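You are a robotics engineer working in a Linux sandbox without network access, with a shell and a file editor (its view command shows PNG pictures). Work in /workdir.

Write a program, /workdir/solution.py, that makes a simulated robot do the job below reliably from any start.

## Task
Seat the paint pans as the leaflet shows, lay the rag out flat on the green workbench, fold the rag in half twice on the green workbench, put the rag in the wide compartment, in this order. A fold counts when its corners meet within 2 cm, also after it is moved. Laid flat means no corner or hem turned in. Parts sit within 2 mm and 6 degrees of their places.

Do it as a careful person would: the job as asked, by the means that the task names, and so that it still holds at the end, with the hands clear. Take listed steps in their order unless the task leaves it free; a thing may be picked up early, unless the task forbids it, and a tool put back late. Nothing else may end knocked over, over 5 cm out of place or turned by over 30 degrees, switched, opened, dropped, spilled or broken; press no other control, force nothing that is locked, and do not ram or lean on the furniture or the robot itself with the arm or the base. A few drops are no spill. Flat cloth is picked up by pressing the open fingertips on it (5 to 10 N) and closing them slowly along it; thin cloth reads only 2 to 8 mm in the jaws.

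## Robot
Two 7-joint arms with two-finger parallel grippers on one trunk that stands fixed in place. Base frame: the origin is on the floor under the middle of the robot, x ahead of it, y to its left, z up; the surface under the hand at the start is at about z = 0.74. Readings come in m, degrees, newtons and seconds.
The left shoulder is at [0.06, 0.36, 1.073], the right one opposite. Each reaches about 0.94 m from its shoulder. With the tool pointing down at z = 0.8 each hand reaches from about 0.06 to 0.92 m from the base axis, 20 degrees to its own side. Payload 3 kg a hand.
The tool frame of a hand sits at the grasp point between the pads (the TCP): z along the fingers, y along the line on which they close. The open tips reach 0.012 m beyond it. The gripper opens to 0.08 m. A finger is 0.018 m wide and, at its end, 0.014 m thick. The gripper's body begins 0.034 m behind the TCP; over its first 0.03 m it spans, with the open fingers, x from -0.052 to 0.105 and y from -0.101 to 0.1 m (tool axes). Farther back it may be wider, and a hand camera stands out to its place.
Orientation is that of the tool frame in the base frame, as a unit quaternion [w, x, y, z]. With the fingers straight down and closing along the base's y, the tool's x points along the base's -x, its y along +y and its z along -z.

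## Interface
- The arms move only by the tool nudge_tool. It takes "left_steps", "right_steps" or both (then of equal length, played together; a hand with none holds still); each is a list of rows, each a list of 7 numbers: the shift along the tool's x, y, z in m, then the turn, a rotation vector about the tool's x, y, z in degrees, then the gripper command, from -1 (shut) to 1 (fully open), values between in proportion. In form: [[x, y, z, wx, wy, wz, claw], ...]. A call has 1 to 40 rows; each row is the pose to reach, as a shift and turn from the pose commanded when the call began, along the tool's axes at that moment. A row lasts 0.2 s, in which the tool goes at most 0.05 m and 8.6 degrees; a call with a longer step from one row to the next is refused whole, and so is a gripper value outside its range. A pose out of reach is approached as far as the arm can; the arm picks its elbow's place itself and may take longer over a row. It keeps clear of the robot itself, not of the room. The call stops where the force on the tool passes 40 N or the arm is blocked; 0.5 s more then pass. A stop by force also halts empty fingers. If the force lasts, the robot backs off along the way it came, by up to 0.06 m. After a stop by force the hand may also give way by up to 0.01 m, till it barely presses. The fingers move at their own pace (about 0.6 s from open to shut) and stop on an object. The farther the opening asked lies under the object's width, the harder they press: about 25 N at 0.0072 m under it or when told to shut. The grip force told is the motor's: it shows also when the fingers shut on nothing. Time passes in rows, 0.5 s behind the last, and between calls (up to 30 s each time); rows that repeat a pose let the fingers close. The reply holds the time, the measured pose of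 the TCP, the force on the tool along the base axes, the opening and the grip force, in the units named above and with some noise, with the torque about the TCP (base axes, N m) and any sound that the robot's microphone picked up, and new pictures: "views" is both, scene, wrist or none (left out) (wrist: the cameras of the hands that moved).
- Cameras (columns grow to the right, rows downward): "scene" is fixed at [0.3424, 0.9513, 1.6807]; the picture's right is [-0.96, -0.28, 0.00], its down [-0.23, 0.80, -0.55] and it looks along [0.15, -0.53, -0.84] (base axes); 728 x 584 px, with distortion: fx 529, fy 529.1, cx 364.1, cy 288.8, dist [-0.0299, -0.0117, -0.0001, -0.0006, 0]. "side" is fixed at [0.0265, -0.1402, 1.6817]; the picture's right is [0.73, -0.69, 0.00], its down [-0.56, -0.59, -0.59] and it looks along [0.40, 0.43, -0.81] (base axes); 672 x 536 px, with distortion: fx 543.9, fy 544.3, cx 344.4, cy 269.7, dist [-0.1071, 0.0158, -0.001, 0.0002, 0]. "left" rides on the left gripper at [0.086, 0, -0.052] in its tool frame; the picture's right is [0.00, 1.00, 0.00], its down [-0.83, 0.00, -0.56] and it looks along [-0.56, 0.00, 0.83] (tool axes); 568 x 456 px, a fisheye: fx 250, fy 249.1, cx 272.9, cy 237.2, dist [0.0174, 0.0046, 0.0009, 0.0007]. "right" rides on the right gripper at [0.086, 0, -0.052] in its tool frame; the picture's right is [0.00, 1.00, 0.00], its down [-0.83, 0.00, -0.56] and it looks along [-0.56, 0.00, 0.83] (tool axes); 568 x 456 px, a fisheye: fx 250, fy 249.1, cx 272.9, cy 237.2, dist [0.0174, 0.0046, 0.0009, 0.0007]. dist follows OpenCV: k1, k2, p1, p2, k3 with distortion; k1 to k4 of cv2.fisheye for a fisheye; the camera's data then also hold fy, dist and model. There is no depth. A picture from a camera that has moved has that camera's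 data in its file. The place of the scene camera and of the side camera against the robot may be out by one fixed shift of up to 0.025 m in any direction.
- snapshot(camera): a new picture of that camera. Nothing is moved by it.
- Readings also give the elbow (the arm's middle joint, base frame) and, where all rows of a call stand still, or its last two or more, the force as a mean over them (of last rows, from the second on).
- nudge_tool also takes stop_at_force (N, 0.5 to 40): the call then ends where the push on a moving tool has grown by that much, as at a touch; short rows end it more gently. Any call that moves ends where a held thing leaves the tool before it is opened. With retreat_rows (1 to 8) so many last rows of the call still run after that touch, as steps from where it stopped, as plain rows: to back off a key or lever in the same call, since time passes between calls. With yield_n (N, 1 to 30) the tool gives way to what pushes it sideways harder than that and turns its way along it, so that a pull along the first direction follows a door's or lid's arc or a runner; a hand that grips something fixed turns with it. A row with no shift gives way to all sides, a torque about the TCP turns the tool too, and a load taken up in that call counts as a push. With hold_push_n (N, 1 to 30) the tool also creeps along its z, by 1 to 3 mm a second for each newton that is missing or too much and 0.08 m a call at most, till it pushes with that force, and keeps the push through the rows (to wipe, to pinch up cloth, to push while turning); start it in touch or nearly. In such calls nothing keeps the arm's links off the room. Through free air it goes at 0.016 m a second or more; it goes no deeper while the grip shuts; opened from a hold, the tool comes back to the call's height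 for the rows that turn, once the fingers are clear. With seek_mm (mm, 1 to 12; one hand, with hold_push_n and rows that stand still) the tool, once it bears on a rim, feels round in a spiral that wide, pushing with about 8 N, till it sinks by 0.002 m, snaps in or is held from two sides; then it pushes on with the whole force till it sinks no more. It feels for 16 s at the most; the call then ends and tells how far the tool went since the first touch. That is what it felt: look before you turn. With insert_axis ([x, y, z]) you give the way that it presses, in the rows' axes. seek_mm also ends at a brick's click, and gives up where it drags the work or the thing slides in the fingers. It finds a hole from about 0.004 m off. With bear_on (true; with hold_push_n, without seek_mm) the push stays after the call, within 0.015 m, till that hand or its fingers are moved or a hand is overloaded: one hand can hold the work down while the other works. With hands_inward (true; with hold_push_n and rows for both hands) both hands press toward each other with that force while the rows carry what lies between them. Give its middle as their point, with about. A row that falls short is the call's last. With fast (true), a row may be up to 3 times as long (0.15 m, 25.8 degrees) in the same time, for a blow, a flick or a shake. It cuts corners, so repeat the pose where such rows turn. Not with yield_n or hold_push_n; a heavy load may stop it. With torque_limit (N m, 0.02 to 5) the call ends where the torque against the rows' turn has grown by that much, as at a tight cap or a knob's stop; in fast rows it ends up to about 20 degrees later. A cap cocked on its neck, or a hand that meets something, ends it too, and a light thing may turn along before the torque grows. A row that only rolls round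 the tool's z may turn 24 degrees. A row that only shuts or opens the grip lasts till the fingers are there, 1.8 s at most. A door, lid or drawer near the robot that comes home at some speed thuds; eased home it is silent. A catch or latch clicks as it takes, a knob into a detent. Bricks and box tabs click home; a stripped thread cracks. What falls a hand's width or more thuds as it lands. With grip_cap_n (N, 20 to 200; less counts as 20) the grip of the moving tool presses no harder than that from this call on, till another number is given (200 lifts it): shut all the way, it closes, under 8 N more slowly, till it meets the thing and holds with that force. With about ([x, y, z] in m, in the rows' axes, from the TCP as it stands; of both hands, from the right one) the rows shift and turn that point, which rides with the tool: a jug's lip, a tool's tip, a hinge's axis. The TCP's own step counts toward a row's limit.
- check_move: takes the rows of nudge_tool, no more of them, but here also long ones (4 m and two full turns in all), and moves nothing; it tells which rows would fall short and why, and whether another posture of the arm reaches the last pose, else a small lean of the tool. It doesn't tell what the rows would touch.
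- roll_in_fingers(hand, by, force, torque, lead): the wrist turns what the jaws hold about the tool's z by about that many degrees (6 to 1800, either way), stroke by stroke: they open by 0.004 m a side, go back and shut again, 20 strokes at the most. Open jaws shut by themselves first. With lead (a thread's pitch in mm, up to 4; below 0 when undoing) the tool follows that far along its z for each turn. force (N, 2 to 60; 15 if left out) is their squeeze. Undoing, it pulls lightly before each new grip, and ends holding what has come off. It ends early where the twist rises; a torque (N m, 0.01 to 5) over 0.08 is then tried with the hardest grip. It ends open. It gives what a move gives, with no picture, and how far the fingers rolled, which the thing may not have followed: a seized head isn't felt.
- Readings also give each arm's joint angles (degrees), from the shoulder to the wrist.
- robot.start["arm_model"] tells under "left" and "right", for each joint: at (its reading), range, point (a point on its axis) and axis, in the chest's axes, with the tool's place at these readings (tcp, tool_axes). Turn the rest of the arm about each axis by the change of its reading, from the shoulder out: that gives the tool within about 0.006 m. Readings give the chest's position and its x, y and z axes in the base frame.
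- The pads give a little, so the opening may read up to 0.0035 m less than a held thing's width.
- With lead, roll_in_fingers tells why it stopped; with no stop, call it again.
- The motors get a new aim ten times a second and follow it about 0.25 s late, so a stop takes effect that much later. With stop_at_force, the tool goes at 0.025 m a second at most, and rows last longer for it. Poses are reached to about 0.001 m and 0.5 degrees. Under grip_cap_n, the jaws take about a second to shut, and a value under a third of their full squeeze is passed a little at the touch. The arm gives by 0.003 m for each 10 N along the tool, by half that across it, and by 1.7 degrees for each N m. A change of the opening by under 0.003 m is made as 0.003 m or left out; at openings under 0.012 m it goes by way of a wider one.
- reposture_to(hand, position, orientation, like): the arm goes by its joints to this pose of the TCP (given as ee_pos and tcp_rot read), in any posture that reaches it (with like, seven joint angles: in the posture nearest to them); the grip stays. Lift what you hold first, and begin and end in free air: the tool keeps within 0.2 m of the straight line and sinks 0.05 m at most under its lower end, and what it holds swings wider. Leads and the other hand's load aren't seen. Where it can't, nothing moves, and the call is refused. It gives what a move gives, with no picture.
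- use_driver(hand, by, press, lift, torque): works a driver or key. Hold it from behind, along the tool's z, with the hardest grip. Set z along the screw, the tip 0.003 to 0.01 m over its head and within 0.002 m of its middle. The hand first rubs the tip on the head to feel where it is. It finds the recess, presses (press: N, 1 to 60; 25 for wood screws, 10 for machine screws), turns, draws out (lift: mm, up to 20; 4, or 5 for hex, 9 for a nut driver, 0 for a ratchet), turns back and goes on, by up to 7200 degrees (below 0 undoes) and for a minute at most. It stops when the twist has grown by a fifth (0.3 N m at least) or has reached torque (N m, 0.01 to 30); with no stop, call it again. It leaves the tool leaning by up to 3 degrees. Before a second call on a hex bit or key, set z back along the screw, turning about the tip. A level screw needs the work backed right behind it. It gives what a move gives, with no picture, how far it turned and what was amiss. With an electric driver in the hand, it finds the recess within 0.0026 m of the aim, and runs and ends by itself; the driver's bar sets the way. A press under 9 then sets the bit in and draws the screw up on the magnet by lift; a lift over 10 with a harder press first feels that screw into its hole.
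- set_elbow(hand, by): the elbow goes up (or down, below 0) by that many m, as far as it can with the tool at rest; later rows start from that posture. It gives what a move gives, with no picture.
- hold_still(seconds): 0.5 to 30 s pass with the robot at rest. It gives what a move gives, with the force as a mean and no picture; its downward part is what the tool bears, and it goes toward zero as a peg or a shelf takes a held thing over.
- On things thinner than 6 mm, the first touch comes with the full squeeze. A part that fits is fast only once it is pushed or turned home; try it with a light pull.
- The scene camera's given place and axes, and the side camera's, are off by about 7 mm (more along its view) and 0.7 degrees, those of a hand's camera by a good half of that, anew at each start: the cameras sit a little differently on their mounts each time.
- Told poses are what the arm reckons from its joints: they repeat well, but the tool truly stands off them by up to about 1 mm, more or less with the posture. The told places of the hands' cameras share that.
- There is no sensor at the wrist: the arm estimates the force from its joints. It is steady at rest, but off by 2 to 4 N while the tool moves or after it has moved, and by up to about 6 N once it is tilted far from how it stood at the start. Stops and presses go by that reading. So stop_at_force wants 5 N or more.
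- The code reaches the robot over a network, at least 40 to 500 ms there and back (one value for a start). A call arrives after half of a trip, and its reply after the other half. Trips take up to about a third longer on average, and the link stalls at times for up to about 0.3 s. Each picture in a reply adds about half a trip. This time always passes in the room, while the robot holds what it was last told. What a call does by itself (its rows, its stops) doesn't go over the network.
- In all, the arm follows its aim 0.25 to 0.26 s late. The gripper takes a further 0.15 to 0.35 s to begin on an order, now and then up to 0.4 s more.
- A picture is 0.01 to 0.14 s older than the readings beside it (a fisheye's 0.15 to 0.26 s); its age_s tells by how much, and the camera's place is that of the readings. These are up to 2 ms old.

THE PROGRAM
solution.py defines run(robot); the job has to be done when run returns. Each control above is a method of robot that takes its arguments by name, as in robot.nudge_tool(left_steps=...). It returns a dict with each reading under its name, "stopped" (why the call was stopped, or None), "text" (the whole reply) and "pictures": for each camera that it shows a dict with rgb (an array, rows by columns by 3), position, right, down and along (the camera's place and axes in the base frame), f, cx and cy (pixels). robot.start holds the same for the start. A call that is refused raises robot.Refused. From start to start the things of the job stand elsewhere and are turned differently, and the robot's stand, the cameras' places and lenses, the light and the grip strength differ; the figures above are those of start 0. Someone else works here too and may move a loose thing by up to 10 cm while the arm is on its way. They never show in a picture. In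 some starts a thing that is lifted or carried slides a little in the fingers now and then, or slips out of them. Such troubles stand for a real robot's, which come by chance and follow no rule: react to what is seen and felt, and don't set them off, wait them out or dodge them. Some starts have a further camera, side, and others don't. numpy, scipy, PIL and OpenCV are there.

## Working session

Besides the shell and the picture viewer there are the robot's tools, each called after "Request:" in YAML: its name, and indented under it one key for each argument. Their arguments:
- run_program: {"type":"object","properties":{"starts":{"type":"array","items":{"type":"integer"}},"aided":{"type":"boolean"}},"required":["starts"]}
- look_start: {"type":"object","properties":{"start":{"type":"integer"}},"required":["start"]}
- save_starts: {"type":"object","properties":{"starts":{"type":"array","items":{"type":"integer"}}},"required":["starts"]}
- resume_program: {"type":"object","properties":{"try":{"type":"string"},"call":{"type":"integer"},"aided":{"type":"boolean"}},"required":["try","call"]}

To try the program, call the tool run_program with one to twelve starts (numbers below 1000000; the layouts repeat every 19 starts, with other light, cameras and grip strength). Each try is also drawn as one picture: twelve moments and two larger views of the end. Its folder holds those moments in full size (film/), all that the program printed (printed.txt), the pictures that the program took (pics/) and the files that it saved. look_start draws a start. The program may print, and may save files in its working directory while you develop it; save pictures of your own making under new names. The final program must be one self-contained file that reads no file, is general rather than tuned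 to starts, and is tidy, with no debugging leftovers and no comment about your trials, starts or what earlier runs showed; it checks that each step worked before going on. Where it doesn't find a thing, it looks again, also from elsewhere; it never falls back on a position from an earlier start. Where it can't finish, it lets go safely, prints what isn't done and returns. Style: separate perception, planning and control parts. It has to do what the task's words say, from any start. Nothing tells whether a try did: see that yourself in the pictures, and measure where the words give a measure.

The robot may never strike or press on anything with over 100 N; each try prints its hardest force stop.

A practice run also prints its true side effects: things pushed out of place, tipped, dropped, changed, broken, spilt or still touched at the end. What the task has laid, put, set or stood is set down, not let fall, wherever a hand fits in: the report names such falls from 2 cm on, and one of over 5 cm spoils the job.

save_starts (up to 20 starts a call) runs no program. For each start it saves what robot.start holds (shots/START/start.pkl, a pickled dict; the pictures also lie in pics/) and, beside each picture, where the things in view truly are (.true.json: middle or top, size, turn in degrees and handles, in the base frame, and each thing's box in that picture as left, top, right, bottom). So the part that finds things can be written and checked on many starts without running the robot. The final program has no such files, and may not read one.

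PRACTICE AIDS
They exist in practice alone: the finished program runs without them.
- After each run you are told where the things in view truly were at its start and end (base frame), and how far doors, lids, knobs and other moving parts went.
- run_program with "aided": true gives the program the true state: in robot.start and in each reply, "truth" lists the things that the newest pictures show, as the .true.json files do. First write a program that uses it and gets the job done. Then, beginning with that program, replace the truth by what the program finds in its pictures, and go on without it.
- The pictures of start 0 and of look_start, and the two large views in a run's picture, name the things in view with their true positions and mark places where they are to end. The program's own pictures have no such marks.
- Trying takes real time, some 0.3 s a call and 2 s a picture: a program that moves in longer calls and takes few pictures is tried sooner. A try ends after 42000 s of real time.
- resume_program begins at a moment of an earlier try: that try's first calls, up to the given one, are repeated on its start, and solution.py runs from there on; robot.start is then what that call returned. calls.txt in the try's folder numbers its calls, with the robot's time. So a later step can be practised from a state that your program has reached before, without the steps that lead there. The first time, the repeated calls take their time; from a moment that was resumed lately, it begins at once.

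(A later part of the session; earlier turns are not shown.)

```bash
cd /workdir && cat src/e_rag.py src/n_rag.py; head -5 runs/086_start131/calls.txt; tail -12 runs/086_start132/calls.txt; tail -12 runs/086_start128/calls.txt
```

```text
# ======================================================================================
# Perception: the bench and the rag
# ======================================================================================

@dataclass(frozen=True)
class Area:
    """A level rectangle, between two corners in a frame."""
    frame: Frame
    low: np.ndarray
    high: np.ndarray

    @property
    def z(self):
        return float(self.frame.origin[2])

    def place(self, x, y):
        return self.frame.to_base([x, y, 0.0])

    def edge(self, x):
        """A frame on the right-hand edge, with y pointing inward."""
        return self.frame.moved([x, self.low[1], 0.0])

    def holds(self, points, margin=0.0):
        local = self.frame.to_local(points)[..., :2]
        return ((local > self.low + margin) & (local < self.high - margin)).all(-1)


def disc(radius):
    return cv2.getStructuringElement(cv2.MORPH_ELLIPSE, (2 * radius + 1,) * 2)


def hues(image):
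    return image / (image.sum(-1, keepdims=True) + 10)


def warmth(image):
    """Below zero for the green bench, above zero for cream cloth and wood."""
    return hues(image) @ np.float32([2, -1, -1])


def paleness(image):
    """Higher for cream cloth than for wood, also across its stripes."""
    return cv2.morphologyEx(cv2.GaussianBlur(2.5 * hues(image)[..., 2], (0, 0), 1.0), cv2.MORPH_CLOSE, disc(8))


def largest_patch(mask):
    labels, count = ndimage.label(mask)
    return labels == 1 + np.bincount(labels.ravel(), minlength=2)[1:].argmax() if count else mask


def find_bench(view, board):
    """The free part of the bench's top beside the paint board, or None."""
    frame = board.moved([0.0, BOARD[0][1], BENCH_LEVEL])
    grid = Grid(frame.to_base([0.0, -0.3, 0.0]), 0.55, frame.origin[2], 0.003)
    points = grid.points()
    local = frame.to_local(points)
    image = view.colours(points)
    seen = view.shows(points) & (local[..., 1] < 0)
    hue = cv2.GaussianBlur(hues(image), (0, 0), 1.0)
    beside = hue[seen & (abs(local[..., :2] - [0.0, -0.2]) < 0.17).all(-1)]
    if not len(beside):
        return None
    greenness = beside[:, 1] - beside[:, 0]
    top = np.median(beside[greenness >= np.percentile(greenness, 60)], axis=0)
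    green = (seen & (np.linalg.norm(hue - top, axis=-1) < 0.04)).astype(np.uint8)
    green = largest_patch(cv2.morphologyEx(green, cv2.MORPH_OPEN, disc(3)) > 0)
    if green.sum() * grid.step ** 2 < 0.1:
        return None
    return Area(frame, np.percentile(local[green, :2], 0.3, axis=0), np.array([local[green, 0].max(), 0.0]))


def cover(view, point, hue):
    """What share of the ground round a point has this hue."""
    image = view.colours(Grid(point, 0.04, point[2], 0.002).points())
    return float((np.linalg.norm(cv2.GaussianBlur(hues(image), (0, 0), 1.0) - hue, axis=-1) < 0.02).mean())


@dataclass(frozen=True)
class Corner:
    """A point of the rag's outline, with the directions in which its two sides leave it.

    Its trust, from 0 to 1, tells how much it looks like a true corner that lies open.
    """
    point: np.ndarray
    sides: np.ndarray
    trust: float

    @property
    def inward(self):
        return unit(self.sides.sum(0))

    @property
    def angle(self):
        return float(np.degrees(np.arccos(np.clip(self.sides[0] @ self.sides[1], -1, 1))))


class Cloth:
    """The rag as one picture from above shows it, laid onto a level just over the area that it lies on."""

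    STEP = 0.001

    def __init__(self, view, area, layers=1, tone=warmth):
        self.view, self.area = view, area
        self.grid = Grid(view.camera.origin, 0.4, area.z + layers * LOOSE_LAYER, self.STEP)
        points = self.grid.points()
        image = view.colours(points)
        local = view.camera.to_local(points)
        seen = view.shows(points) & (local[..., 1] < 0.3 * local[..., 2]) & area.holds(points, 0.004)
        tones, shade = cv2.GaussianBlur(tone(image), (0, 0), 1.0), image[..., 0]
        ground = seen & (tones <= np.percentile(tones[seen], 35))
        lift = tones - np.median(tones[ground])
        mask = (seen & ((lift > 0.115) | (lift > 0.05) & (shade > 1.6 * np.median(shade[ground])))).astype(np.uint8)
        mask = largest_patch(cv2.morphologyEx(mask, cv2.MORPH_OPEN, disc(2)) > 0).astype(np.uint8)
        self.mask = self._sharpened(mask, shade, seen)
        self.hues = hues(image)
        self.stripes = self.mask & (self.hues[..., 0] - self.hues[..., 1] > 0.085)
        self.size = float(self.mask.sum()) * self.STEP ** 2
        self.cut_off = bool((cv2.dilate(self.mask.astype(np.uint8), disc(3)).astype(bool) & ~seen).any())
        outlines = cv2.findContours(self.mask.astype(np.uint8), cv2.RETR_EXTERNAL, cv2.CHAIN_APPROX_NONE)[0]
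        self.outline = self._resampled(max(outlines, key=len)[:, 0, ::-1]) if self.size > 0.002 else None

    @property
    def middle(self):
        return self.grid.place(ndimage.center_of_mass(self.mask))[:2]

    @property
    def hue(self):
        return np.median(self.hues[self.mask], axis=0)

    @staticmethod
    def _sharpened(mask, shade, seen):
        """Mends the notches of paint stains, and puts the edge midway between cloth and bench."""
        def local_mean(weights, spread):
            weights = weights.astype(np.float32)
            return cv2.GaussianBlur(shade * weights, (0, 0), spread) / (cv2.GaussianBlur(weights, (0, 0), spread) + 1e-6)

        hull = cv2.morphologyEx(mask, cv2.MORPH_CLOSE, disc(18))
        core, near = cv2.erode(mask, disc(3)) > 0, cv2.dilate(hull, disc(3)) > 0
        cloth, bench = local_mean(core, 12), local_mean(seen & ~near, 12)
        mask = core | (near & seen & (shade > bench + 0.42 * (cloth - bench)))
        return ndimage.binary_fill_holes(largest_patch(cv2.morphologyEx(mask.astype(np.uint8), cv2.MORPH_OPEN, disc(1)) > 0))

    def _resampled(self, cells):
        """The outline as points a step apart."""
        points = ndimage.gaussian_filter1d(self.grid.place(cells)[:, :2], 1.5, axis=0, mode="wrap")
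        way = np.concatenate([[0.0], np.cumsum(np.linalg.norm(np.diff(points, axis=0), axis=1))])
        return np.transpose([np.interp(np.arange(0, way[-1], self.STEP), way, values) for values in points.T])

    def corners(self):
        """The places where the outline juts out."""
        ahead, behind = (np.roll(self.outline, shift, axis=0) - self.outline for shift in (-28, 28))
        sharpness = (ahead * behind).sum(1) / np.linalg.norm(ahead, axis=1) / np.linalg.norm(behind, axis=1)
        juts = self.grid.read(self.mask, self.outline + (ahead + behind) / 4) > 0.5
        sharpness = np.where(juts, sharpness, -1.0)
        peaks = (sharpness == ndimage.maximum_filter1d(sharpness, 41, mode="wrap")) & (sharpness > -0.75)
        return [self._corner(index) for index in np.flatnonzero(peaks)]

    def _corner(self, index):
        middles, sides, bends = [], [], []
        for way in (1, -1):
            run = self.outline.take(index + way * np.arange(5, 46), axis=0, mode="wrap")
            _, spreads, axes = np.linalg.svd(run - run.mean(0))
            middles.append(run.mean(0))
            sides.append(axes[0] * np.sign(axes[0] @ (run[-1] - run[0])))
            bends.append(spreads[1] / np.sqrt(len(run)))
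        point = self.outline[index]
        tip = crossing(*zip(middles, sides))
        blunt = length(tip - point)
        corner = Corner(tip if blunt < 0.006 else point, np.array(sides), 0.0)
        square = np.exp(-(max(0.0, corner.angle - 92, 0.5 * (84 - corner.angle)) / 16) ** 2)
        crisp = np.exp(-(max(bends) / 0.003) ** 2 - (max(0.0, blunt - 0.003) / 0.008) ** 2)
        stripe = max(self._stripe_along(corner.point, a, b) for a, b in (sides, sides[::-1]))
        return replace(corner, trust=float(square * crisp * (0.35 + 0.65 * stripe)))

    def _stripe_along(self, point, side, other):
        """How fully a stripe runs beside this side of a corner, as it does along a hem."""
        across = unit(other - (other @ side) * side)
        spots = (point + np.linspace(0.012, 0.045, 12)[:, None, None] * side
                 + np.linspace(0.006, 0.05, 45)[:, None] * across)
        red = self.grid.read(self.stripes, spots) > 0.5
        return float((red[:, 8:32].any(1) & ~red[:, :4].any(1)).mean())

    def box(self):
        """The corners of the least rectangle round the rag."""
        return cv2.boxPoints(cv2.minAreaRect((self.outline * 1000).astype(np.float32))).astype(float) / 1000

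    def quad(self):
        """Where the four sides of the outline would meet, in turn, judged by their stretches near each corner."""
        box, points = self.box(), []
        for k, corner in enumerate(box):
            lines = []
            for neighbour in (box[k - 1], box[(k + 1) % 4]):
                along = unit(neighbour - corner)
                local = (self.outline - corner) @ np.transpose([along, square_to(along)])
                run = local[(local[:, 0] > 0.024) & (local[:, 0] < 0.075) & (abs(local[:, 1]) < 0.024)]
                slope, offset = np.polyfit(*run.T, 1) if len(run) > 20 else (0.0, 0.0)
                lines.append((corner + offset * square_to(along), along + slope * square_to(along)))
            points.append(crossing(*lines))
        return np.array(points)

    def tip_height(self, corner, other_view):
        """How high the tip at this corner stands, which is where a picture from elsewhere agrees best on it."""
        eye = self.view.camera.origin
        ray = at_height(self.outline[(self.outline @ (corner - self.middle)).argmax()], self.grid.z) - eye

        def likeness(height):
            spot = eye + ray * (self.area.z + height - eye[2]) / ray[2]
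            patch = Grid(spot, 0.008, spot[2], self.STEP).points()
            return np.corrcoef([view.colours(patch)[..., 0].ravel() for view in (self.view, other_view)])[0, 1]

        return float(max(np.arange(-0.004, 0.035, 0.001), key=likeness))

    def frame(self, near_yaw):
        """A frame on the ground in the middle of the rag, along its sides."""
        box = self.box()
        return Frame.level(at_height(box.mean(0), self.area.z), wrapped(heading(box[1] - box[0]), near_yaw, 90))

    def corner_frame(self, angle):
        """A frame on the corner that points this way, with x along the diagonal into the rag."""
        quad = self.quad()
        before, corner, after = np.roll(quad, 1 - (quad @ toward(angle)).argmax(), axis=0)[:3]
        return Frame.level(at_height(corner, self.area.z + LOOSE_LAYER), heading(unit(before - corner) + unit(after - corner)))

    def reach(self, frame):
        """How far the cloth extends from a frame on it along its y, across a band."""
        places = np.meshgrid(np.linspace(-0.035, 0.035, 25), np.arange(0.0, RAG_SIDE, self.STEP), [0.0])
        covered = self.grid.read(self.mask, frame.to_base(np.stack(places, -1)[:, :, 0]))
        return float(np.median(covered.sum(0)) - 0.5) * self.STEP

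    def gaps(self, points):
        """How far points lie from the outline."""
        return np.linalg.norm(np.asarray(points)[:, None] - self.outline, axis=-1).min(1)


# ======================================================================================
# Control: seeing and handling the rag
# ======================================================================================

class RagHands:
    """The looks, moves and grips of which the work on the rag is made."""

    SAFE_HEIGHT = 0.15
    LEAST_HOLD = 0.0008
    LIGHT_PUSH, PUSH, FIRM_PUSH, GRIP = 5, 7, 10, 60

    def __init__(self, arms, board):
        self.arms, self.board = arms, board
        self.obstacles = [Block(board, *pair) for pair in (BOARD, BOX, LEAFLET)]
        self.bench = None
        self.front = None
        self.home = None
        self.spot = None

    # Moving and looking.

    def travel(self, goals):
        """Takes empty hands to their poses by way of a height that clears the rag."""
        paths, safe = {}, self.board.origin[2] + BENCH_LEVEL + self.SAFE_HEIGHT
        for hand, goal in goals.items():
            if self.arms.is_wound(hand):
                self.arms.unwind(hand, self.aside(hand))
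            now = self.arms.pose(hand)
            paths[hand] = [now.at(max(now.position[2], safe)), goal.at(max(goal.position[2], safe)), goal]
        self.arms.follow(paths, rest=2)
        return all(self.arms.is_at(hand, goal) for hand, goal in goals.items())

    def wide_holds(self, poses):
        """The holds that swing both hands, well apart and facing each other, from square on to over these poses."""
        near = Hold.of(poses)
        wide = replace(near, half=max(near.half, 0.125), splay=0.0).at(self.bench.z + self.SAFE_HEIGHT)
        square = replace(wide, angle=wide.angle - np.sign(wide.angle) * max(0.0, abs(wide.angle) - 20))
        return [square] + square.swung_to(wide)

    def approach(self, poses):
        """Brings one hand or both to just over their poses. Tells whether they got there."""
        hovers = {hand: pose.shifted(UP * 0.07) for hand, pose in poses.items()}
        if len(poses) == 1:
            self.make_room(*poses)
            return self.travel(hovers)
        holds = self.wide_holds(poses)
        if self.travel(holds[0].poses(poses["left"].opening)):
            self.arms.follow({hand: path + [hovers[hand]] for hand, path in paths_of(holds).items()}, rest=2)
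        return all(self.arms.is_at(hand, hover) for hand, hover in hovers.items())

    def part_hands(self):
        """Swings hands that stand one behind the other back to their own sides."""
        poses = {hand: self.arms.pose(hand) for hand in self.arms.shoulders}
        if (poses["left"].position - poses["right"].position)[1] < 0.22:
            self.arms.follow(paths_of(self.wide_holds(poses)[::-1]))

    def aside(self, hand, distance=0.36):
        """A pose in which a hand is out of the other's way and out of its pictures."""
        return Pose(self.board.to_base([-0.1, BOARD[0][1] - 0.25 + distance * SIDES[hand], 0.26]), -30.0 * SIDES[hand])

    def is_aside(self, hand):
        beyond = self.arms.pose(hand).position - self.aside(hand).position
        return beyond[1] * SIDES[hand] > -0.03 and beyond[2] > -0.03

    def make_room(self, hand):
        """Takes the other hand out of this one's way."""
        for other in set(SIDES) - {hand}:
            if not self.is_aside(other):
                self.travel({other: self.aside(other).opened(0.05)})

    def view_from(self, pose):
        self.travel({"left": pose} if self.is_aside("right") else {"left": pose, "right": self.aside("right")})
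        return self.arms.look("left")

    def over(self, point, height=0.4):
        """The pose, within the left arm's reach, that best looks down on a point."""
        pose = overhead(point, height)
        offset = at_height(pose.position - self.arms.shoulders["left"], 0.0)
        return pose.shifted(-max(0.0, length(offset) - 0.69) * unit(offset))

    def locate_bench(self):
        """Finds the free part of the bench, and on it the home for the rag, in easy reach of both arms."""
        for x in (-0.08, 0.05, -0.15):
            view = self.view_from(self.over(self.board.to_base([x, BOARD[0][1] - 0.25, BENCH_LEVEL]), 0.42))
            self.bench = find_bench(view, self.board)
            if self.bench is not None:
                shoulder = self.bench.frame.to_local(self.arms.shoulders["left"])
                self.front = max(self.bench.low[0], shoulder[0] + 0.225)
                self.home = self.spot = self.bench.place(max(shoulder[0] + 0.525, self.front + 0.24), self.bench.low[1] + 0.205)
                return
        raise Unfinished("the free part of the workbench was not found")

    def edge(self, site):
        """The frame on the bench's right-hand edge at a site, counted from as near the front as the arms work well."""
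        return self.bench.edge(self.front + site)

    def look(self, layers=1, height=0.4):
        """Sees the whole rag from straight above."""
        elsewhere = iter(([0.0, 0.04, 0.0], [-0.14, 0.04, 0.0], [0.14, 0.04, 0.0]) * 2)
        for _ in range(6):
            pose = self.over(self.spot, height)
            cloth = Cloth(self.view_from(pose), self.bench, layers)
            if cloth.outline is None:
                self.spot, height = self.home + next(elsewhere), 0.44
                continue
            self.spot = at_height(cloth.middle, self.bench.z)
            if length(self.over(self.spot, height).position - pose.position) < (0.02 if cloth.cut_off else 0.06):
                return cloth
        raise Unfinished("the rag was not found on the workbench")

    def tip_gap(self, pad, corner_heading):
        """How far apart the four tips of the folded rag lie."""
        corner = pad.corner_frame(corner_heading)
        gaps = [Tips(self.view_from(pose), corner).gap for pose in plan_tip_views(corner)]
        return float(max(np.mean(gaps), max(gaps) - VIEW_SLACK))

    def tip_heights(self, cloth, corners):
        """How high the tips at these corners stand, by a second look from the side."""
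        view = self.view_from(self.over(self.spot + 0.22 * self.bench.frame.axes[:, 1]))
        return np.array([cloth.tip_height(corner, view) for corner in corners])

    # Handling.

    def holding(self):
        return [hand for hand, opening in self.arms.openings.items() if opening == 0 and self.arms.width(hand) > self.LEAST_HOLD]

    def touch_height(self, layers=1):
        """The height of the TCP at which the fingertips are just clear of so many layers."""
        return self.bench.z + TIP_REACH + 0.006 + layers * PRESSED_LAYER

    def press(self, poses):
        """Sets the fingertips on the cloth. Tells whether the hands got there."""
        if not self.approach(poses):
            return False
        self.arms.tare(poses)
        self.touch_down(poses, self.PUSH)
        return True

    def touch_down(self, poses, push):
        """Lowers the fingertips till they bear on the cloth."""
        self.arms.follow({hand: [pose.shifted(UP * 0.006)] for hand, pose in poses.items()}, step=0.022)
        for _ in range(3):
            self.arms.grip(poses, None, rows=9, push=push)
            if min(map(self.arms.load, poses)) > push / 2:
                return

    def tamp(self, corners, middle, layers=1):
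        """Presses corners down, so that one that stands up is laid outward."""
        plans = [plan_tamp(corner, unit(middle - corner), self.arms.shoulders, self.touch_height(layers)) for corner in corners]
        for hand, path in sorted(plans, key=lambda plan: plan[0]):
            self.make_room(hand)
            if self.travel({hand: path[0]}):
                self.arms.tare([hand])
                self.arms.go(hand, *path[1:], step=0.013)
                self.arms.grip([hand], None, rows=6, push=self.PUSH)

    def pinch(self, poses):
        """Presses the open fingers on the cloth and shuts them, more firmly again after a miss. Tells whether all hands hold it."""
        if not self.press(poses):
            return False
        self.arms.grip(poses, 0.0, push=self.PUSH, grip_cap_n=self.GRIP)
        for _ in range(2):
            for hand in sorted(set(poses) - set(self.holding())):
                self.arms.go(hand, poses[hand].shifted(UP * 0.015).opened(None))
                self.arms.grip([hand], poses[hand].opening)
                self.touch_down({hand: poses[hand]}, self.FIRM_PUSH)
                self.arms.grip([hand], 0.0, push=self.FIRM_PUSH, grip_cap_n=self.GRIP)
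        return set(self.holding()) == set(poses)

    def slide(self, slide):
        """Moves the cloth over the bench under the fingertips, which keeps its layers together."""
        arms = self.arms
        if self.press(slide.poses):
            arms.follow({hand: slide.path(arms.pose(hand)) for hand in slide.poses}, rest=1, push=self.PUSH)
        self.rise(slide.poses, 0.07)
        self.part_hands()

    def take(self, grasp, layers):
        """Grips cloth that juts over the edge. Tells whether just its layers are in the fingers, and backs out if not."""
        arms, hand, way_in = self.arms, grasp.hand, grasp.way_in()
        if not self.travel({hand: way_in[0]}):
            return False
        if arms.go(hand, *way_in[1:3], step=0.012, rest=1) and arms.go(hand, *way_in[3:], step=0.007, rest=1):
            arms.go(hand, *grasp.closing(), rest=2, grip_cap_n=self.GRIP)
            arms.grip([hand], 0.0, rows=4)
            if (layers - 0.5) * SQUEEZED_LAYER < arms.width(hand) < 2 * layers * SQUEEZED_LAYER:
                return True
            arms.go(hand, *grasp.closing()[-3::-1])
        arms.go(hand, *way_in[::-1], step=0.012)
        return False

    def carry(self, paths, **options):
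        """Follows the paths with the rag. Tells whether all hands still hold it."""
        self.arms.follow(paths, **options)
        return set(paths) <= set(self.holding())

    def rise(self, hands, height):
        return self.carry({hand: [self.arms.pose(hand).shifted(UP * height)] for hand in hands}, step=0.025)

    def spread(self, hands, forward, opening=0.05, onward=0.02):
        """Lets go on the bench so that the fingers smooth their pleat out toward the free edge."""
        arms = self.arms
        arms.tare(hands)
        arms.grip(hands, None, rows=6, push=self.LIGHT_PUSH)
        strokes = [(width / 2, width) for width in np.linspace(0.012, opening, round(opening / 0.006))] + [(opening / 2 + onward, opening)]
        arms.follow({hand: [arms.pose(hand).shifted(at_height(forward * advance, 0.0)).opened(width)
                            for advance, width in strokes] for hand in hands}, step=0.008, rest=2, push=self.LIGHT_PUSH)
        self.rise(hands, 0.08)

    def release(self, hands, forward):
        """Opens the fingers a little while drawing them off the cloth, whose held edge then drops flat."""
        self.arms.follow({hand: [self.arms.pose(hand).shifted(at_height(advance * forward, rise)).opened(opening)
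                                 for advance, rise, opening in RELEASE] for hand in hands}, step=0.01)
        self.rise(hands, 0.07)

    def let_go(self):
        """Lowers what the hands still hold onto the bench, opens them and takes them clear."""
        arms, hands = self.arms, list(self.arms.shoulders)
        lowered = {hand: [arms.pose(hand).at(min(arms.pose(hand).position[2], self.bench.z + 0.05))] for hand in self.holding()}
        if lowered:
            arms.follow(lowered, step=0.02)
        arms.grip(hands, 0.05)
        self.rise(hands, 0.06)
        self.part_hands()
1 1.9 s nudge_tool
2 3.9 s nudge_tool
3 4.1 s snapshot
4 10.8 s nudge_tool
5 10.9 s snapshot
476 1013.5 s nudge_tool
477 1015.7 s nudge_tool
478 1017.0 s nudge_tool
479 1018.4 s nudge_tool
480 1021.7 s reposture_to
481 1024.5 s nudge_tool
482 1024.7 s snapshot
483 1028.2 s nudge_tool
484 1028.3 s snapshot
485 1031.5 s nudge_tool
486 1031.6 s snapshot
487 1035.0 s nudge_tool
829 1980.1 s nudge_tool
830 1982.4 s nudge_tool
831 1983.8 s nudge_tool
832 1985.3 s nudge_tool
833 1988.8 s reposture_to
834 1991.7 s nudge_tool
835 1992.0 s snapshot
836 1995.7 s nudge_tool
837 1996.0 s snapshot
838 1999.2 s nudge_tool
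839 1999.5 s snapshot
840 2002.8 s nudge_tool
```

```bash
cd /workdir && cat > dev/steps.py <<'E'
import sys,re
rows=[l.split() for l in open(f'/workdir/runs/{sys.argv[1]}/calls.txt')]
rows=[(int(r[0]),float(r[1]),r[3]) for r in rows if r and r[0].isdigit()]
last=(0,0.)
out=[]
for n,t,k in rows:
    if k=='snapshot':
        out.append((n,round(t),n-last[0],round(t-last[1]))); last=(n,t)
a=int(sys.argv[2]) if len(sys.argv)>2 else 0
print(' '.join(f'[{n}@{t} +{dn}/{dt}s]' if dn>4 else '.' for n,t,dn,dt in out if n>a))
E
python dev/steps.py 086_start131 200; echo; python dev/steps.py 086_start132 200; echo; python dev/steps.py 086_start128 200; echo;  python dev/steps.py 086_start138 200; ls runs | tail -40; ls runs/084_start122 runs/084_start122/* | head -30; du -sh runs; nproc
```

```text
[206@323 +9/11s] . [214@337 +6/10s] [221@345 +7/9s] . [229@360 +6/10s] [238@370 +9/10s] . . . . . [264@434 +16/49s] . [281@482 +15/45s] [295@530 +14/48s] [309@577 +14/48s] [324@622 +15/45s] [338@668 +14/46s] [352@711 +14/43s] [366@750 +14/39s] [380@798 +14/48s] [394@842 +14/44s] [410@886 +16/44s] [428@925 +18/39s] . [452@972 +22/43s] [466@1017 +14/45s] [481@1062 +15/45s] [496@1109 +15/47s] . [508@1141 +10/28s] [522@1180 +14/40s] . [546@1230 +22/46s] [561@1278 +15/48s] [575@1316 +14/39s] [589@1356 +14/39s] [604@1407 +15/52s] [623@1449 +19/42s] [637@1494 +14/46s] [654@1530 +17/36s] . [665@1556 +9/22s] . [688@1602 +21/44s] [697@1625 +9/23s] [713@1673 +16/48s] [727@1715 +14/42s] [736@1742 +9/27s] [751@1786 +15/44s] [769@1825 +18/39s] [783@1868 +14/43s] [801@1905 +18/37s] . [812@1931 +9/22s] . [835@1978 +21/44s] [850@2025 +15/47s] [864@2070 +14/45s] [878@2118 +14/48s] [895@2156 +17/37s] . [907@2184 +10/25s] . [931@2233 +22/46s] [946@2281 +15/48s] [960@2329 +14/48s] [979@2373 +19/44s] [988@2396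 +9/23s] [997@2422 +9/26s] [1015@2460 +18/39s] . [1029@2502 +12/38s] . . [1051@2559 +16/48s] [1066@2607 +15/48s] [1080@2649 +14/43s] [1090@2676 +10/26s] [1105@2720 +15/45s] [1120@2769 +15/48s] [1135@2818 +15/50s] [1151@2861 +16/42s] [1166@2907 +15/46s] [1181@2950 +15/43s] [1200@2991 +19/41s] . [1211@3017 +9/23s] . [1235@3067 +22/47s] . [1251@3115 +14/45s] [1265@3160 +14/45s] [1280@3211 +15/51s] [1296@3263 +16/52s] [1312@3307 +16/45s] [1330@3359 +18/52s] [1345@3402 +15/43s] [1360@3444 +15/41s] [1375@3493 +15/49s] [1390@3534 +15/41s] [1409@3589 +19/55s] [1424@3634 +15/45s] [1442@3673 +18/39s] [1451@3696 +9/23s] [1460@3722 +9/26s] [1478@3760 +18/39s] . [1492@3804 +12/40s] . [1506@3834 +12/27s] [1516@3859 +10/25s] [1523@3875 +7/16s] [1529@3894 +6/19s] [1534@3904 +5/10s] . [1545@3926 +7/17s] [1561@3975 +16/49s] . [1578@4023 +15/45s] [1594@4069 +16/46s] [1605@4100 +11/31s] [1612@4120 +7/20s] [1627@4166 +15/46s] [1643@4218 +16/52s] [1658@4261 +15/43s] [1675@4296 +17/35s] [1685@4321 +10/25s] [1703@4360 +18/39s] . [1714@4385 +9/22s] . [1737@4433 +21/45s] . [1754@4480 +15/45s] [1768@4520 +14/39s] [1786@4557 +18/37s] . [1797@4582 +9/21s] . [1821@4633 +22/48s] . [1838@4681 +15/46s] [1853@4724 +15/43s] [1869@4770 +16/46s] [1884@4821 +15/51s] [1899@4870 +15/49s] [1914@4915 +15/45s] [1929@4961 +15/45s] [1946@4996 +17/35s] [1955@5019 +9/23s] [1973@5057 +18/39s] [1987@5098 +14/40s] [2005@5136 +18/39s] [2015@5162 +10/26s] [2034@5203 +19/41s] [2044@5227 +10/25s] [2053@5252 +9/25s] [2068@5301 +15/48s] [2087@5342 +19/41s] [2103@5394 +16/52s] [2118@5439 +15/45s] [2137@5481 +19/42s] [2146@5503 +9/23s] [2156@5532 +10/28s] [2174@5570 +18/39s] . [2185@5595 +9/21s] . [2208@5643 +21/45s] . [2225@5695 +15/49s] [2240@5739 +15/45s] [2254@5782 +14/43s] [2269@5826 +15/44s] [2284@5871 +15/45s] [2299@5917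 +15/46s] [2315@5964 +16/47s] [2330@6009 +15/45s] [2345@6054 +15/45s] [2360@6096 +15/42s] [2376@6148 +16/52s] [2390@6192 +14/43s] [2405@6237 +15/46s] [2422@6286 +17/49s] [2436@6329 +14/43s] [2451@6377 +15/48s] [2466@6422 +15/45s] [2480@6466 +14/44s] [2495@6511 +15/44s] [2510@6556 +15/45s] [2525@6607 +15/51s] [2539@6650 +14/44s] [2554@6695 +15/45s] [2568@6739 +14/44s]

[204@311 +6/10s] [213@320 +9/10s] . . . . . [241@394 +16/51s] [256@439 +15/45s] . [278@500 +20/58s] [294@550 +16/50s] [319@605 +25/55s] . [335@654 +14/47s] . [347@686 +10/29s] . [370@733 +21/44s] . . [386@777 +12/39s] . . [408@831 +16/45s] . [422@871 +12/37s] . [434@897 +10/24s] [441@913 +7/16s] [447@932 +6/19s] [453@947 +6/15s] . . . [468@983 +9/25s] [482@1025 +14/42s] . .

. . . . . [225@402 +16/48s] . [242@450 +15/46s] [256@500 +14/50s] . [281@554 +21/44s] . [295@599 +12/41s] . . [318@662 +15/46s] . [343@727 +23/62s] [358@774 +15/47s] [374@820 +16/47s] [391@860 +17/40s] [401@886 +10/26s] [411@916 +10/29s] [428@955 +17/39s] . [440@984 +10/25s] . [463@1034 +21/47s] . . [481@1085 +14/45s] . [492@1109 +9/21s] [499@1126 +7/16s] [505@1145 +6/20s] [510@1156 +5/11s] . . . [535@1225 +17/50s] . [555@1280 +18/52s] . [572@1329 +15/47s] [586@1380 +14/50s] [603@1418 +17/39s] . . [619@1464 +12/40s] . . [639@1518 +14/44s] . [656@1564 +15/44s] [675@1608 +19/43s] . [686@1634 +9/23s] . [710@1688 +22/50s] . . [736@1738 +22/45s] . [759@1785 +21/43s] . . [775@1830 +12/39s] . [786@1856 +9/22s] [793@1873 +7/17s] [799@1892 +6/20s] [805@1908 +6/16s] . . . [821@1949 +10/28s] [835@1992 +14/43s] . .

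[208@342 +9/11s] . [216@356 +6/10s] [223@365 +7/9s] . . . . [247@426 +16/49s] [263@475 +16/49s] . [279@521 +14/44s] [295@573 +16/52s] [315@616 +20/43s] . . [332@663 +13/41s] . . [354@714 +16/43s] [373@754 +19/40s] . [389@800 +14/42s] . [401@827 +10/24s] [408@843 +7/16s] [414@862 +6/19s] [420@877 +6/15s] . . . [436@916 +10/28s] [450@959 +14/43s] . . [468@1007 +12/39s] . . . [491@1058 +17/39s] . [505@1097 +12/36s] [522@1149 +17/52s] . [540@1198 +16/47s] [555@1245 +15/46s] . [572@1291 +15/44s] . [590@1343 +16/49s] . [606@1389 +14/44s] . [623@1435 +15/44s] . [639@1481 +14/43s] . [656@1529 +15/46s] . [674@1579 +16/47s] [689@1624 +15/46s] [699@1654 +10/29s] [717@1693 +18/40s] . [729@1722 +10/25s] [744@1772 +15/50s] [763@1814 +19/41s] [773@1839 +10/25s] [788@1884 +15/45s] [807@1926 +19/42s] . . [821@1956 +10/25s] [836@2007 +15/51s] [855@2049 +19/42s] [865@2074 +10/25s] . [877@2105 +10/28s] . [902@2157 +23/49s] . [923@2197 +19/38s] . [948@2245 +23/44s] . [963@2289 +13/41s] . [982@2339 +15/45s] [997@2387 +15/47s] [1012@2432 +15/46s] . [1028@2477 +14/42s] [1043@2523 +15/46s] . [1062@2575 +17/48s] [1077@2626 +15/51s] [1093@2679 +16/53s] [1108@2729 +15/50s] [1124@2776 +16/47s] [1143@2818 +19/42s] [1153@2844 +10/25s] [1164@2874 +11/30s] [1184@2919 +20/45s] . . [1198@2950 +10/25s] . [1223@3002 +23/49s] . . [1237@3033 +10/25s] [1256@3074 +19/42s] . [1281@3123 +23/46s] . . [1309@3176 +24/47s] . [1324@3219 +13/40s] . [1336@3246 +10/24s] [1343@3261 +7/16s] [1349@3280 +6/19s] [1355@3296 +6/15s] . . . [1371@3335 +10/28s] [1383@3375 +12/40s] . .
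080_start106
081_start100
081_start104
081_start106
081_start107
081_start111
081_start112
081_start113
081_start114
081_start115
081_start116
081_start117
081_start118
082_start106
083_start106
084_start106
084_start114
084_start117
084_start119
084_start120
084_start121
084_start122
084_start123
084_start124
084_start125
084_start126
084_start127
085_start122
086_start128
086_start129
086_start130
086_start131
086_start132
086_start133
086_start134
086_start135
086_start136
086_start137
086_start138
086_start139
runs/084_start122/calls.txt
runs/084_start122/film.png
runs/084_start122/log.txt
runs/084_start122/looks.pkl
runs/084_start122/printed.txt
runs/084_start122/solution.py

runs/084_start122:
calls.txt
film.png
log.txt
looks.pkl
printed.txt
solution.py
1.9G	runs
2
```

```bash
cd /workdir && find runs -name "*.png" | grep -v film.png | wc -l; find runs -name "*.pkl" | wc -l; find runs -name "*.pkl" -size +1M | head -80 | xargs ls -la | awk '{print $5,$9}' | tail -50; cat dev/hooks_rag.py dev/full_rag.py dev/ragonly.py; cat build.sh; ls /tmp/*.py
```

```text
0
248
12443354 runs/048_start9/looks.pkl
2333571 runs/050_start5/looks.pkl
3111360 runs/053_start32/looks.pkl
11665347 runs/058_start41/looks.pkl
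14775715 runs/058_start47/looks.pkl
10887642 runs/058_start50/looks.pkl
10887423 runs/058_start51/looks.pkl
10109939 runs/058_start54/looks.pkl
16331559 runs/058_start55/looks.pkl
11665234 runs/058_start56/looks.pkl
18665246 runs/059_start57/looks.pkl
24109275 runs/059_start59/looks.pkl
17887545 runs/059_start63/looks.pkl
32663669 runs/059_start64/looks.pkl
18665246 runs/059_start66/looks.pkl
21775944 runs/059_start67/looks.pkl
19442727 runs/059_start68/looks.pkl
18665136 runs/059_start69/looks.pkl
34996346 runs/059_start74/looks.pkl
1555728 runs/061_start68/looks.pkl
4666092 runs/062_start68/looks.pkl
3110916 runs/063_start68/looks.pkl
22553142 runs/070_start77/looks.pkl
22552871 runs/070_start81/looks.pkl
30328898 runs/070_start85/looks.pkl
27996128 runs/070_start88/looks.pkl
31105766 runs/070_start93/looks.pkl
24107569 runs/070_start94/looks.pkl
2333325 runs/076_start93/looks.pkl
6221910 runs/080_start106/looks.pkl
20219543 runs/081_start100/looks.pkl
23330314 runs/081_start104/looks.pkl
17109644 runs/081_start107/looks.pkl
24885552 runs/081_start112/looks.pkl
29551187 runs/081_start113/looks.pkl
25663349 runs/081_start115/looks.pkl
17109149 runs/081_start117/looks.pkl
23329588 runs/081_start118/looks.pkl
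7776462 runs/082_start106/looks.pkl
24107959 runs/084_start114/looks.pkl
17886260 runs/084_start117/looks.pkl
24885226 runs/084_start119/looks.pkl
16331292 runs/084_start120/looks.pkl
11665413 runs/084_start121/looks.pkl
35772208 runs/084_start123/looks.pkl
13998299 runs/084_start124/looks.pkl
17108669 runs/084_start125/looks.pkl
13220705 runs/084_start126/looks.pkl
17108559 runs/084_start127/looks.pkl
7777342 runs/085_start122/looks.pkl
def _sp(p): return f"{np.round(p.position*1e3).astype(int)} y{p.yaw:.0f}"
def _mm(a): return np.round(np.asarray(a)*1e3).astype(int)
_LOOKS=[]
def _rt():
    t=TRUTH.get('rag'); return (None,None,None) if not t else (np.array(t['own_corners']),t['lies_open'],t['top_z'])
def _cs():
    c=_rt()[0]
    if c is None: return ''
    d=sorted(length(c[i]-c[j]) for i in range(4) for j in range(i)); w=d[1] if d[-1]>.15 else d[-1]
    return 'gap %.0f x %s y %s z %s top %.0f'%(w*1e3,_mm(c[:,0]),_mm(c[:,1]),_mm(c[:,2]-.74),(_rt()[2]-.74)*1e3)
_ci=Cloth.__init__
def _cinit(s,view,area,layers=1,tone=warmth):
    _ci(s,view,area,layers,tone); s.view=view; s.layers=layers
    if tone is paleness: _lk(None,s,tag='== stowed')
Cloth.__init__=_cinit
def _save(c,tag):
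    v=c.view; _LOOKS.append(dict(rgb=v.rgb.astype(np.uint8),told=(v.told.origin,v.told.axes),focal=v.focal,middle=v.middle,lens=v.lens,err=v.mount.error,
      bench=(c.area.frame.origin,c.area.frame.axes,c.area.low,c.area.high),truth=_rt(),call=CALLS[0],tag=tag,pinch=[],layers=c.layers))
    _pickle.dump(_LOOKS,open('looks.pkl','wb'))
def _lk(s,c,*a,tag='look'):
    _save(c,tag); t=_rt()
    if c.outline is None: return log(tag,len(_LOOKS)-1,'NONE',_cs())
    q=c.quad()
    log(tag,len(_LOOKS)-1,'L%d size %.2f'%(c.layers,c.size/.315**2),_mm(np.linalg.norm(q-np.roll(q,1,0),axis=1)),'cut' if c.cut_off else '',
        _cs() if c.layers>1 else 'open %s %s ears %s'%(t[1],t[2],('FLAT' if is_flat(c) else 'WHOLE' if is_whole(c) else 'OPEN')+' %s z %s'%(_mm(c.gaps(q)),None if t[0] is None else _mm(t[0][:,2]-.74)) if is_open(c) else ''),'t %.0f'%s.arms.reading['clock'] if s else '')
traced(RagWork,'look',_lk)
def _pb(s,poses,*a):
    c=_rt()[0]; s._d=''
    if _LOOKS: _LOOKS[-1]['pinch']=[p.position for p in poses.values()]; _pickle.dump(_LOOKS,open('looks.pkl','wb'))
    if c is not None:
        for p in poses.values():
            d=np.linalg.norm(c[:,:2]-p.position[:2],axis=1); s._d+=' c%d@%.0f'%(d.argmin(),d.min()*1e3)
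traced(RagWork,'pinch',lambda s,r,poses,*a: log('  pinch',r,*[f"{h[0]} {_sp(p)} w{s.arms.width(h)*1e3:.1f}" for h,p in poses.items()],s._d),_pb)
traced(RagWork,'tamp',None,lambda s,*a: log('  tamp'))
traced(RagWork,'fetch',None,lambda s,*a: log('== FETCH'))
traced(RagWork,'lay_by_one',None,lambda s,p: log('  LAY BY ONE',s.holding()))
traced(RagWork,'slide',None,lambda s,d: log('  slide',_mm(d.pivot[:2]),_mm(d.goal[:2]),'%.0f'%d.turn))
traced(RagWork,'take',lambda s,r,g,n: log('  take',r,g.hand,_mm(g.frame.origin[:2]),'yaw %.1f lean %.0f'%(g.frame.yaw,g.lean),'w %.1f'%(s.arms.width(g.hand)*1e3)))
traced(RagWork,'carry',lambda s,r,p: r or any(s.arms.openings[h] for h in p) or log('  LOST',[round(s.arms.width(h)*1e3,1) for h in p]))
traced(RagWork,'approach',lambda s,r,g: r or log('APPROACH FAILED',[(h,_sp(p),_sp(s.arms.pose(h))) for h,p in g.items()]))
traced(RagWork,'travel',lambda s,r,g,*a: r or log('TRAVEL FAILED',[(h,_sp(p),_sp(s.arms.pose(h))) for h,p in g.items()]))
traced(RagWork,'locate_bench',lambda s,r: log('bench',_mm(s.bench.place(*s.bench.low))))
traced(RagWork,'fold_once',None,lambda s,c,d: log('== flat',np.round(d,1)))
traced(EdgeGrasp,'arc',None,lambda s,f,L,d: log('  arc far %.0f span %.0f'%((s.frame.origin[1]+f)*1e3,L*1e3),_cs()))
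traced(Arms,'unwind',lambda s,r,h,p: log('UNWIND',h,s.reading[h+'_joint angles']))
_si=Setback.__init__
Setback.__init__=lambda s,m: (log('== SETBACK',m),_si(s,m))[1]
def _setup(robot):
    robot=_Spy(robot); arms=Arms(robot); w=PanWork(arms,'left')
    arms.go('right',Pose(np.array([.45,-.2,1.02]),0.)); w.locate_tray()
    return arms,w,RagWork(arms,w.board)
def _resume(robot,tray=(.547,.4305,.7605),err=None):
    robot=_Spy(robot); arms=Arms(robot)
    for h,m in (('left',-70),('right',70)): arms.yaws[h]=m; arms.yaws[h]=arms.pose(h).yaw
    board=Frame.level(tray,0); r=RagWork(arms,board)
    if err is not None: arms.mounts['left'].error=np.array(err)
    r.bench=Area(board.moved([0,BOARD[0][1],BENCH_LEVEL]),np.array([-.262,-.493]),np.array([.548,0])); r.front=max(-.262,.285-tray[0]); r.spot=r.home=r.bench.place(max(.585-tray[0],-.022),-.283)
    return arms,r
_po=plan_opening
def plan_opening(*a):
    p=_po(*a)
    if p: log('  plan','hem' if p.is_hem else 'stretch' if len(p.poses)==2 else 'lone' if p.score<.5 else 'inner','%.2f'%p.score,'out',np.round(p.outward,1))
    return p
_vf=RagWork.view_from
def _vf2(s,p):
    s._v=_vf(s,p); return s._v
RagWork.view_from=_vf2
def _th(s,r,cloth,b):
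    T=_rt()[0]
    class C: pass
    c=C(); c.view=s._v; c.area=cloth.area; c.layers=0; _save(c,'other')
    log('  curls est',_mm(r),'true',None if T is None else _mm([T[np.linalg.norm(T[:,:2]-k,axis=1)<.04,2].max(initial=.7)-.74 for k in b]))
traced(RagWork,'tip_heights',_th)
traced(RagWork,'uncurl',None,lambda s,*a: log('  uncurl',a[-1]))
traced(RagWork,'turn_out',None,lambda s,*a: log('  turn out'))
traced(RagWork,'draw',None,lambda s,*a: log('  draw',s.arms.reading['left_joint angles']))
_tg=RagWork.tip_gap
def _tg2(s,pad,h):
    corner=pad.corner_frame(h); gs=[]; tag='close' if pad.area is not s.bench else 'padc'
    for pose in plan_tip_views(corner):
        class C: pass
        c=C(); c.view=s.view_from(pose); c.area=s.bench; c.layers=0; _save(c,tag)
        _LOOKS[-1].update(corner=(corner.origin,corner.axes),diag=True); _pickle.dump(_LOOKS,open('looks.pkl','wb'))
        gs.append(Tips(c.view,corner).gap)
    log('== tips',tag,_mm(gs),_cs())
    if tag=='close' and _FORCE: _FORCE.pop(); return 1.
    return float(np.mean(gs))
RagWork.tip_gap=_tg2
RagWork.MOST_STEPS=70
_N=[0]; _lf=RagWork.lay_flat; _FORCE=[]
def _lf2(s):
    _N[0]+=1
    if _N[0]>2: raise Unfinished('dev cap')
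    return _lf(s)
RagWork.lay_flat=_lf2
_lk0=RagWork.look; _LK=[0]
def _lk1(s,*a):
    _LK[0]+=1
    if _LK[0]>36: raise Unfinished('dev cap looks')
    return _lk0(s,*a)
RagWork.look=_lk1
_ga0=_Spy.__getattr__
def _ga(s,n):
    f=_ga0(s,n)
    def g(**kw):
        before={h:s.rep[h+'_ee_pos'] for h in SIDES} if 'rep' in s.__dict__ and 'left_ee_pos' in s.rep else None
        rep=f(**kw)
        if 'passed its limit' in (rep.get('stopped') or ''):
            import traceback
            log('   WHERE',[x.name for x in traceback.extract_stack()[-9:-1] if x.name!='g'],before,rep['stopped'][:330])
        return rep
    return g
_Spy.__getattr__=_ga
def run(robot):
    arms,pans,rag=_setup(robot); pans.seat_all=lambda: None
    try: put_rag_away(rag,pans)
    except Unfinished as e: log('== UNFINISHED',e)
    log('== DONE',_cs())
#!/bin/bash
# ./build.sh            -> final solution.py ;  ./build.sh dev/x.py -> with dev hooks
cd /workdir; if [ -z "$1" ]; then cat src/*.py > solution.py; else cat src/*.py dev/dbg.py "$@" > solution.py; fi; python -c "import ast;ast.parse(open('solution.py').read())"
/tmp/a.py
/tmp/c.py
/tmp/chain2.py
/tmp/chain3.py
/tmp/crop.py
/tmp/edges.py
/tmp/haz.py
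/tmp/leaf.py
/tmp/lk.py
/tmp/run.py
/tmp/rut.py
/tmp/seq.py
/tmp/seq2.py
/tmp/strip_test.py
/tmp/t.py
/tmp/t2.py
/tmp/t3.py
/tmp/t4.py
```

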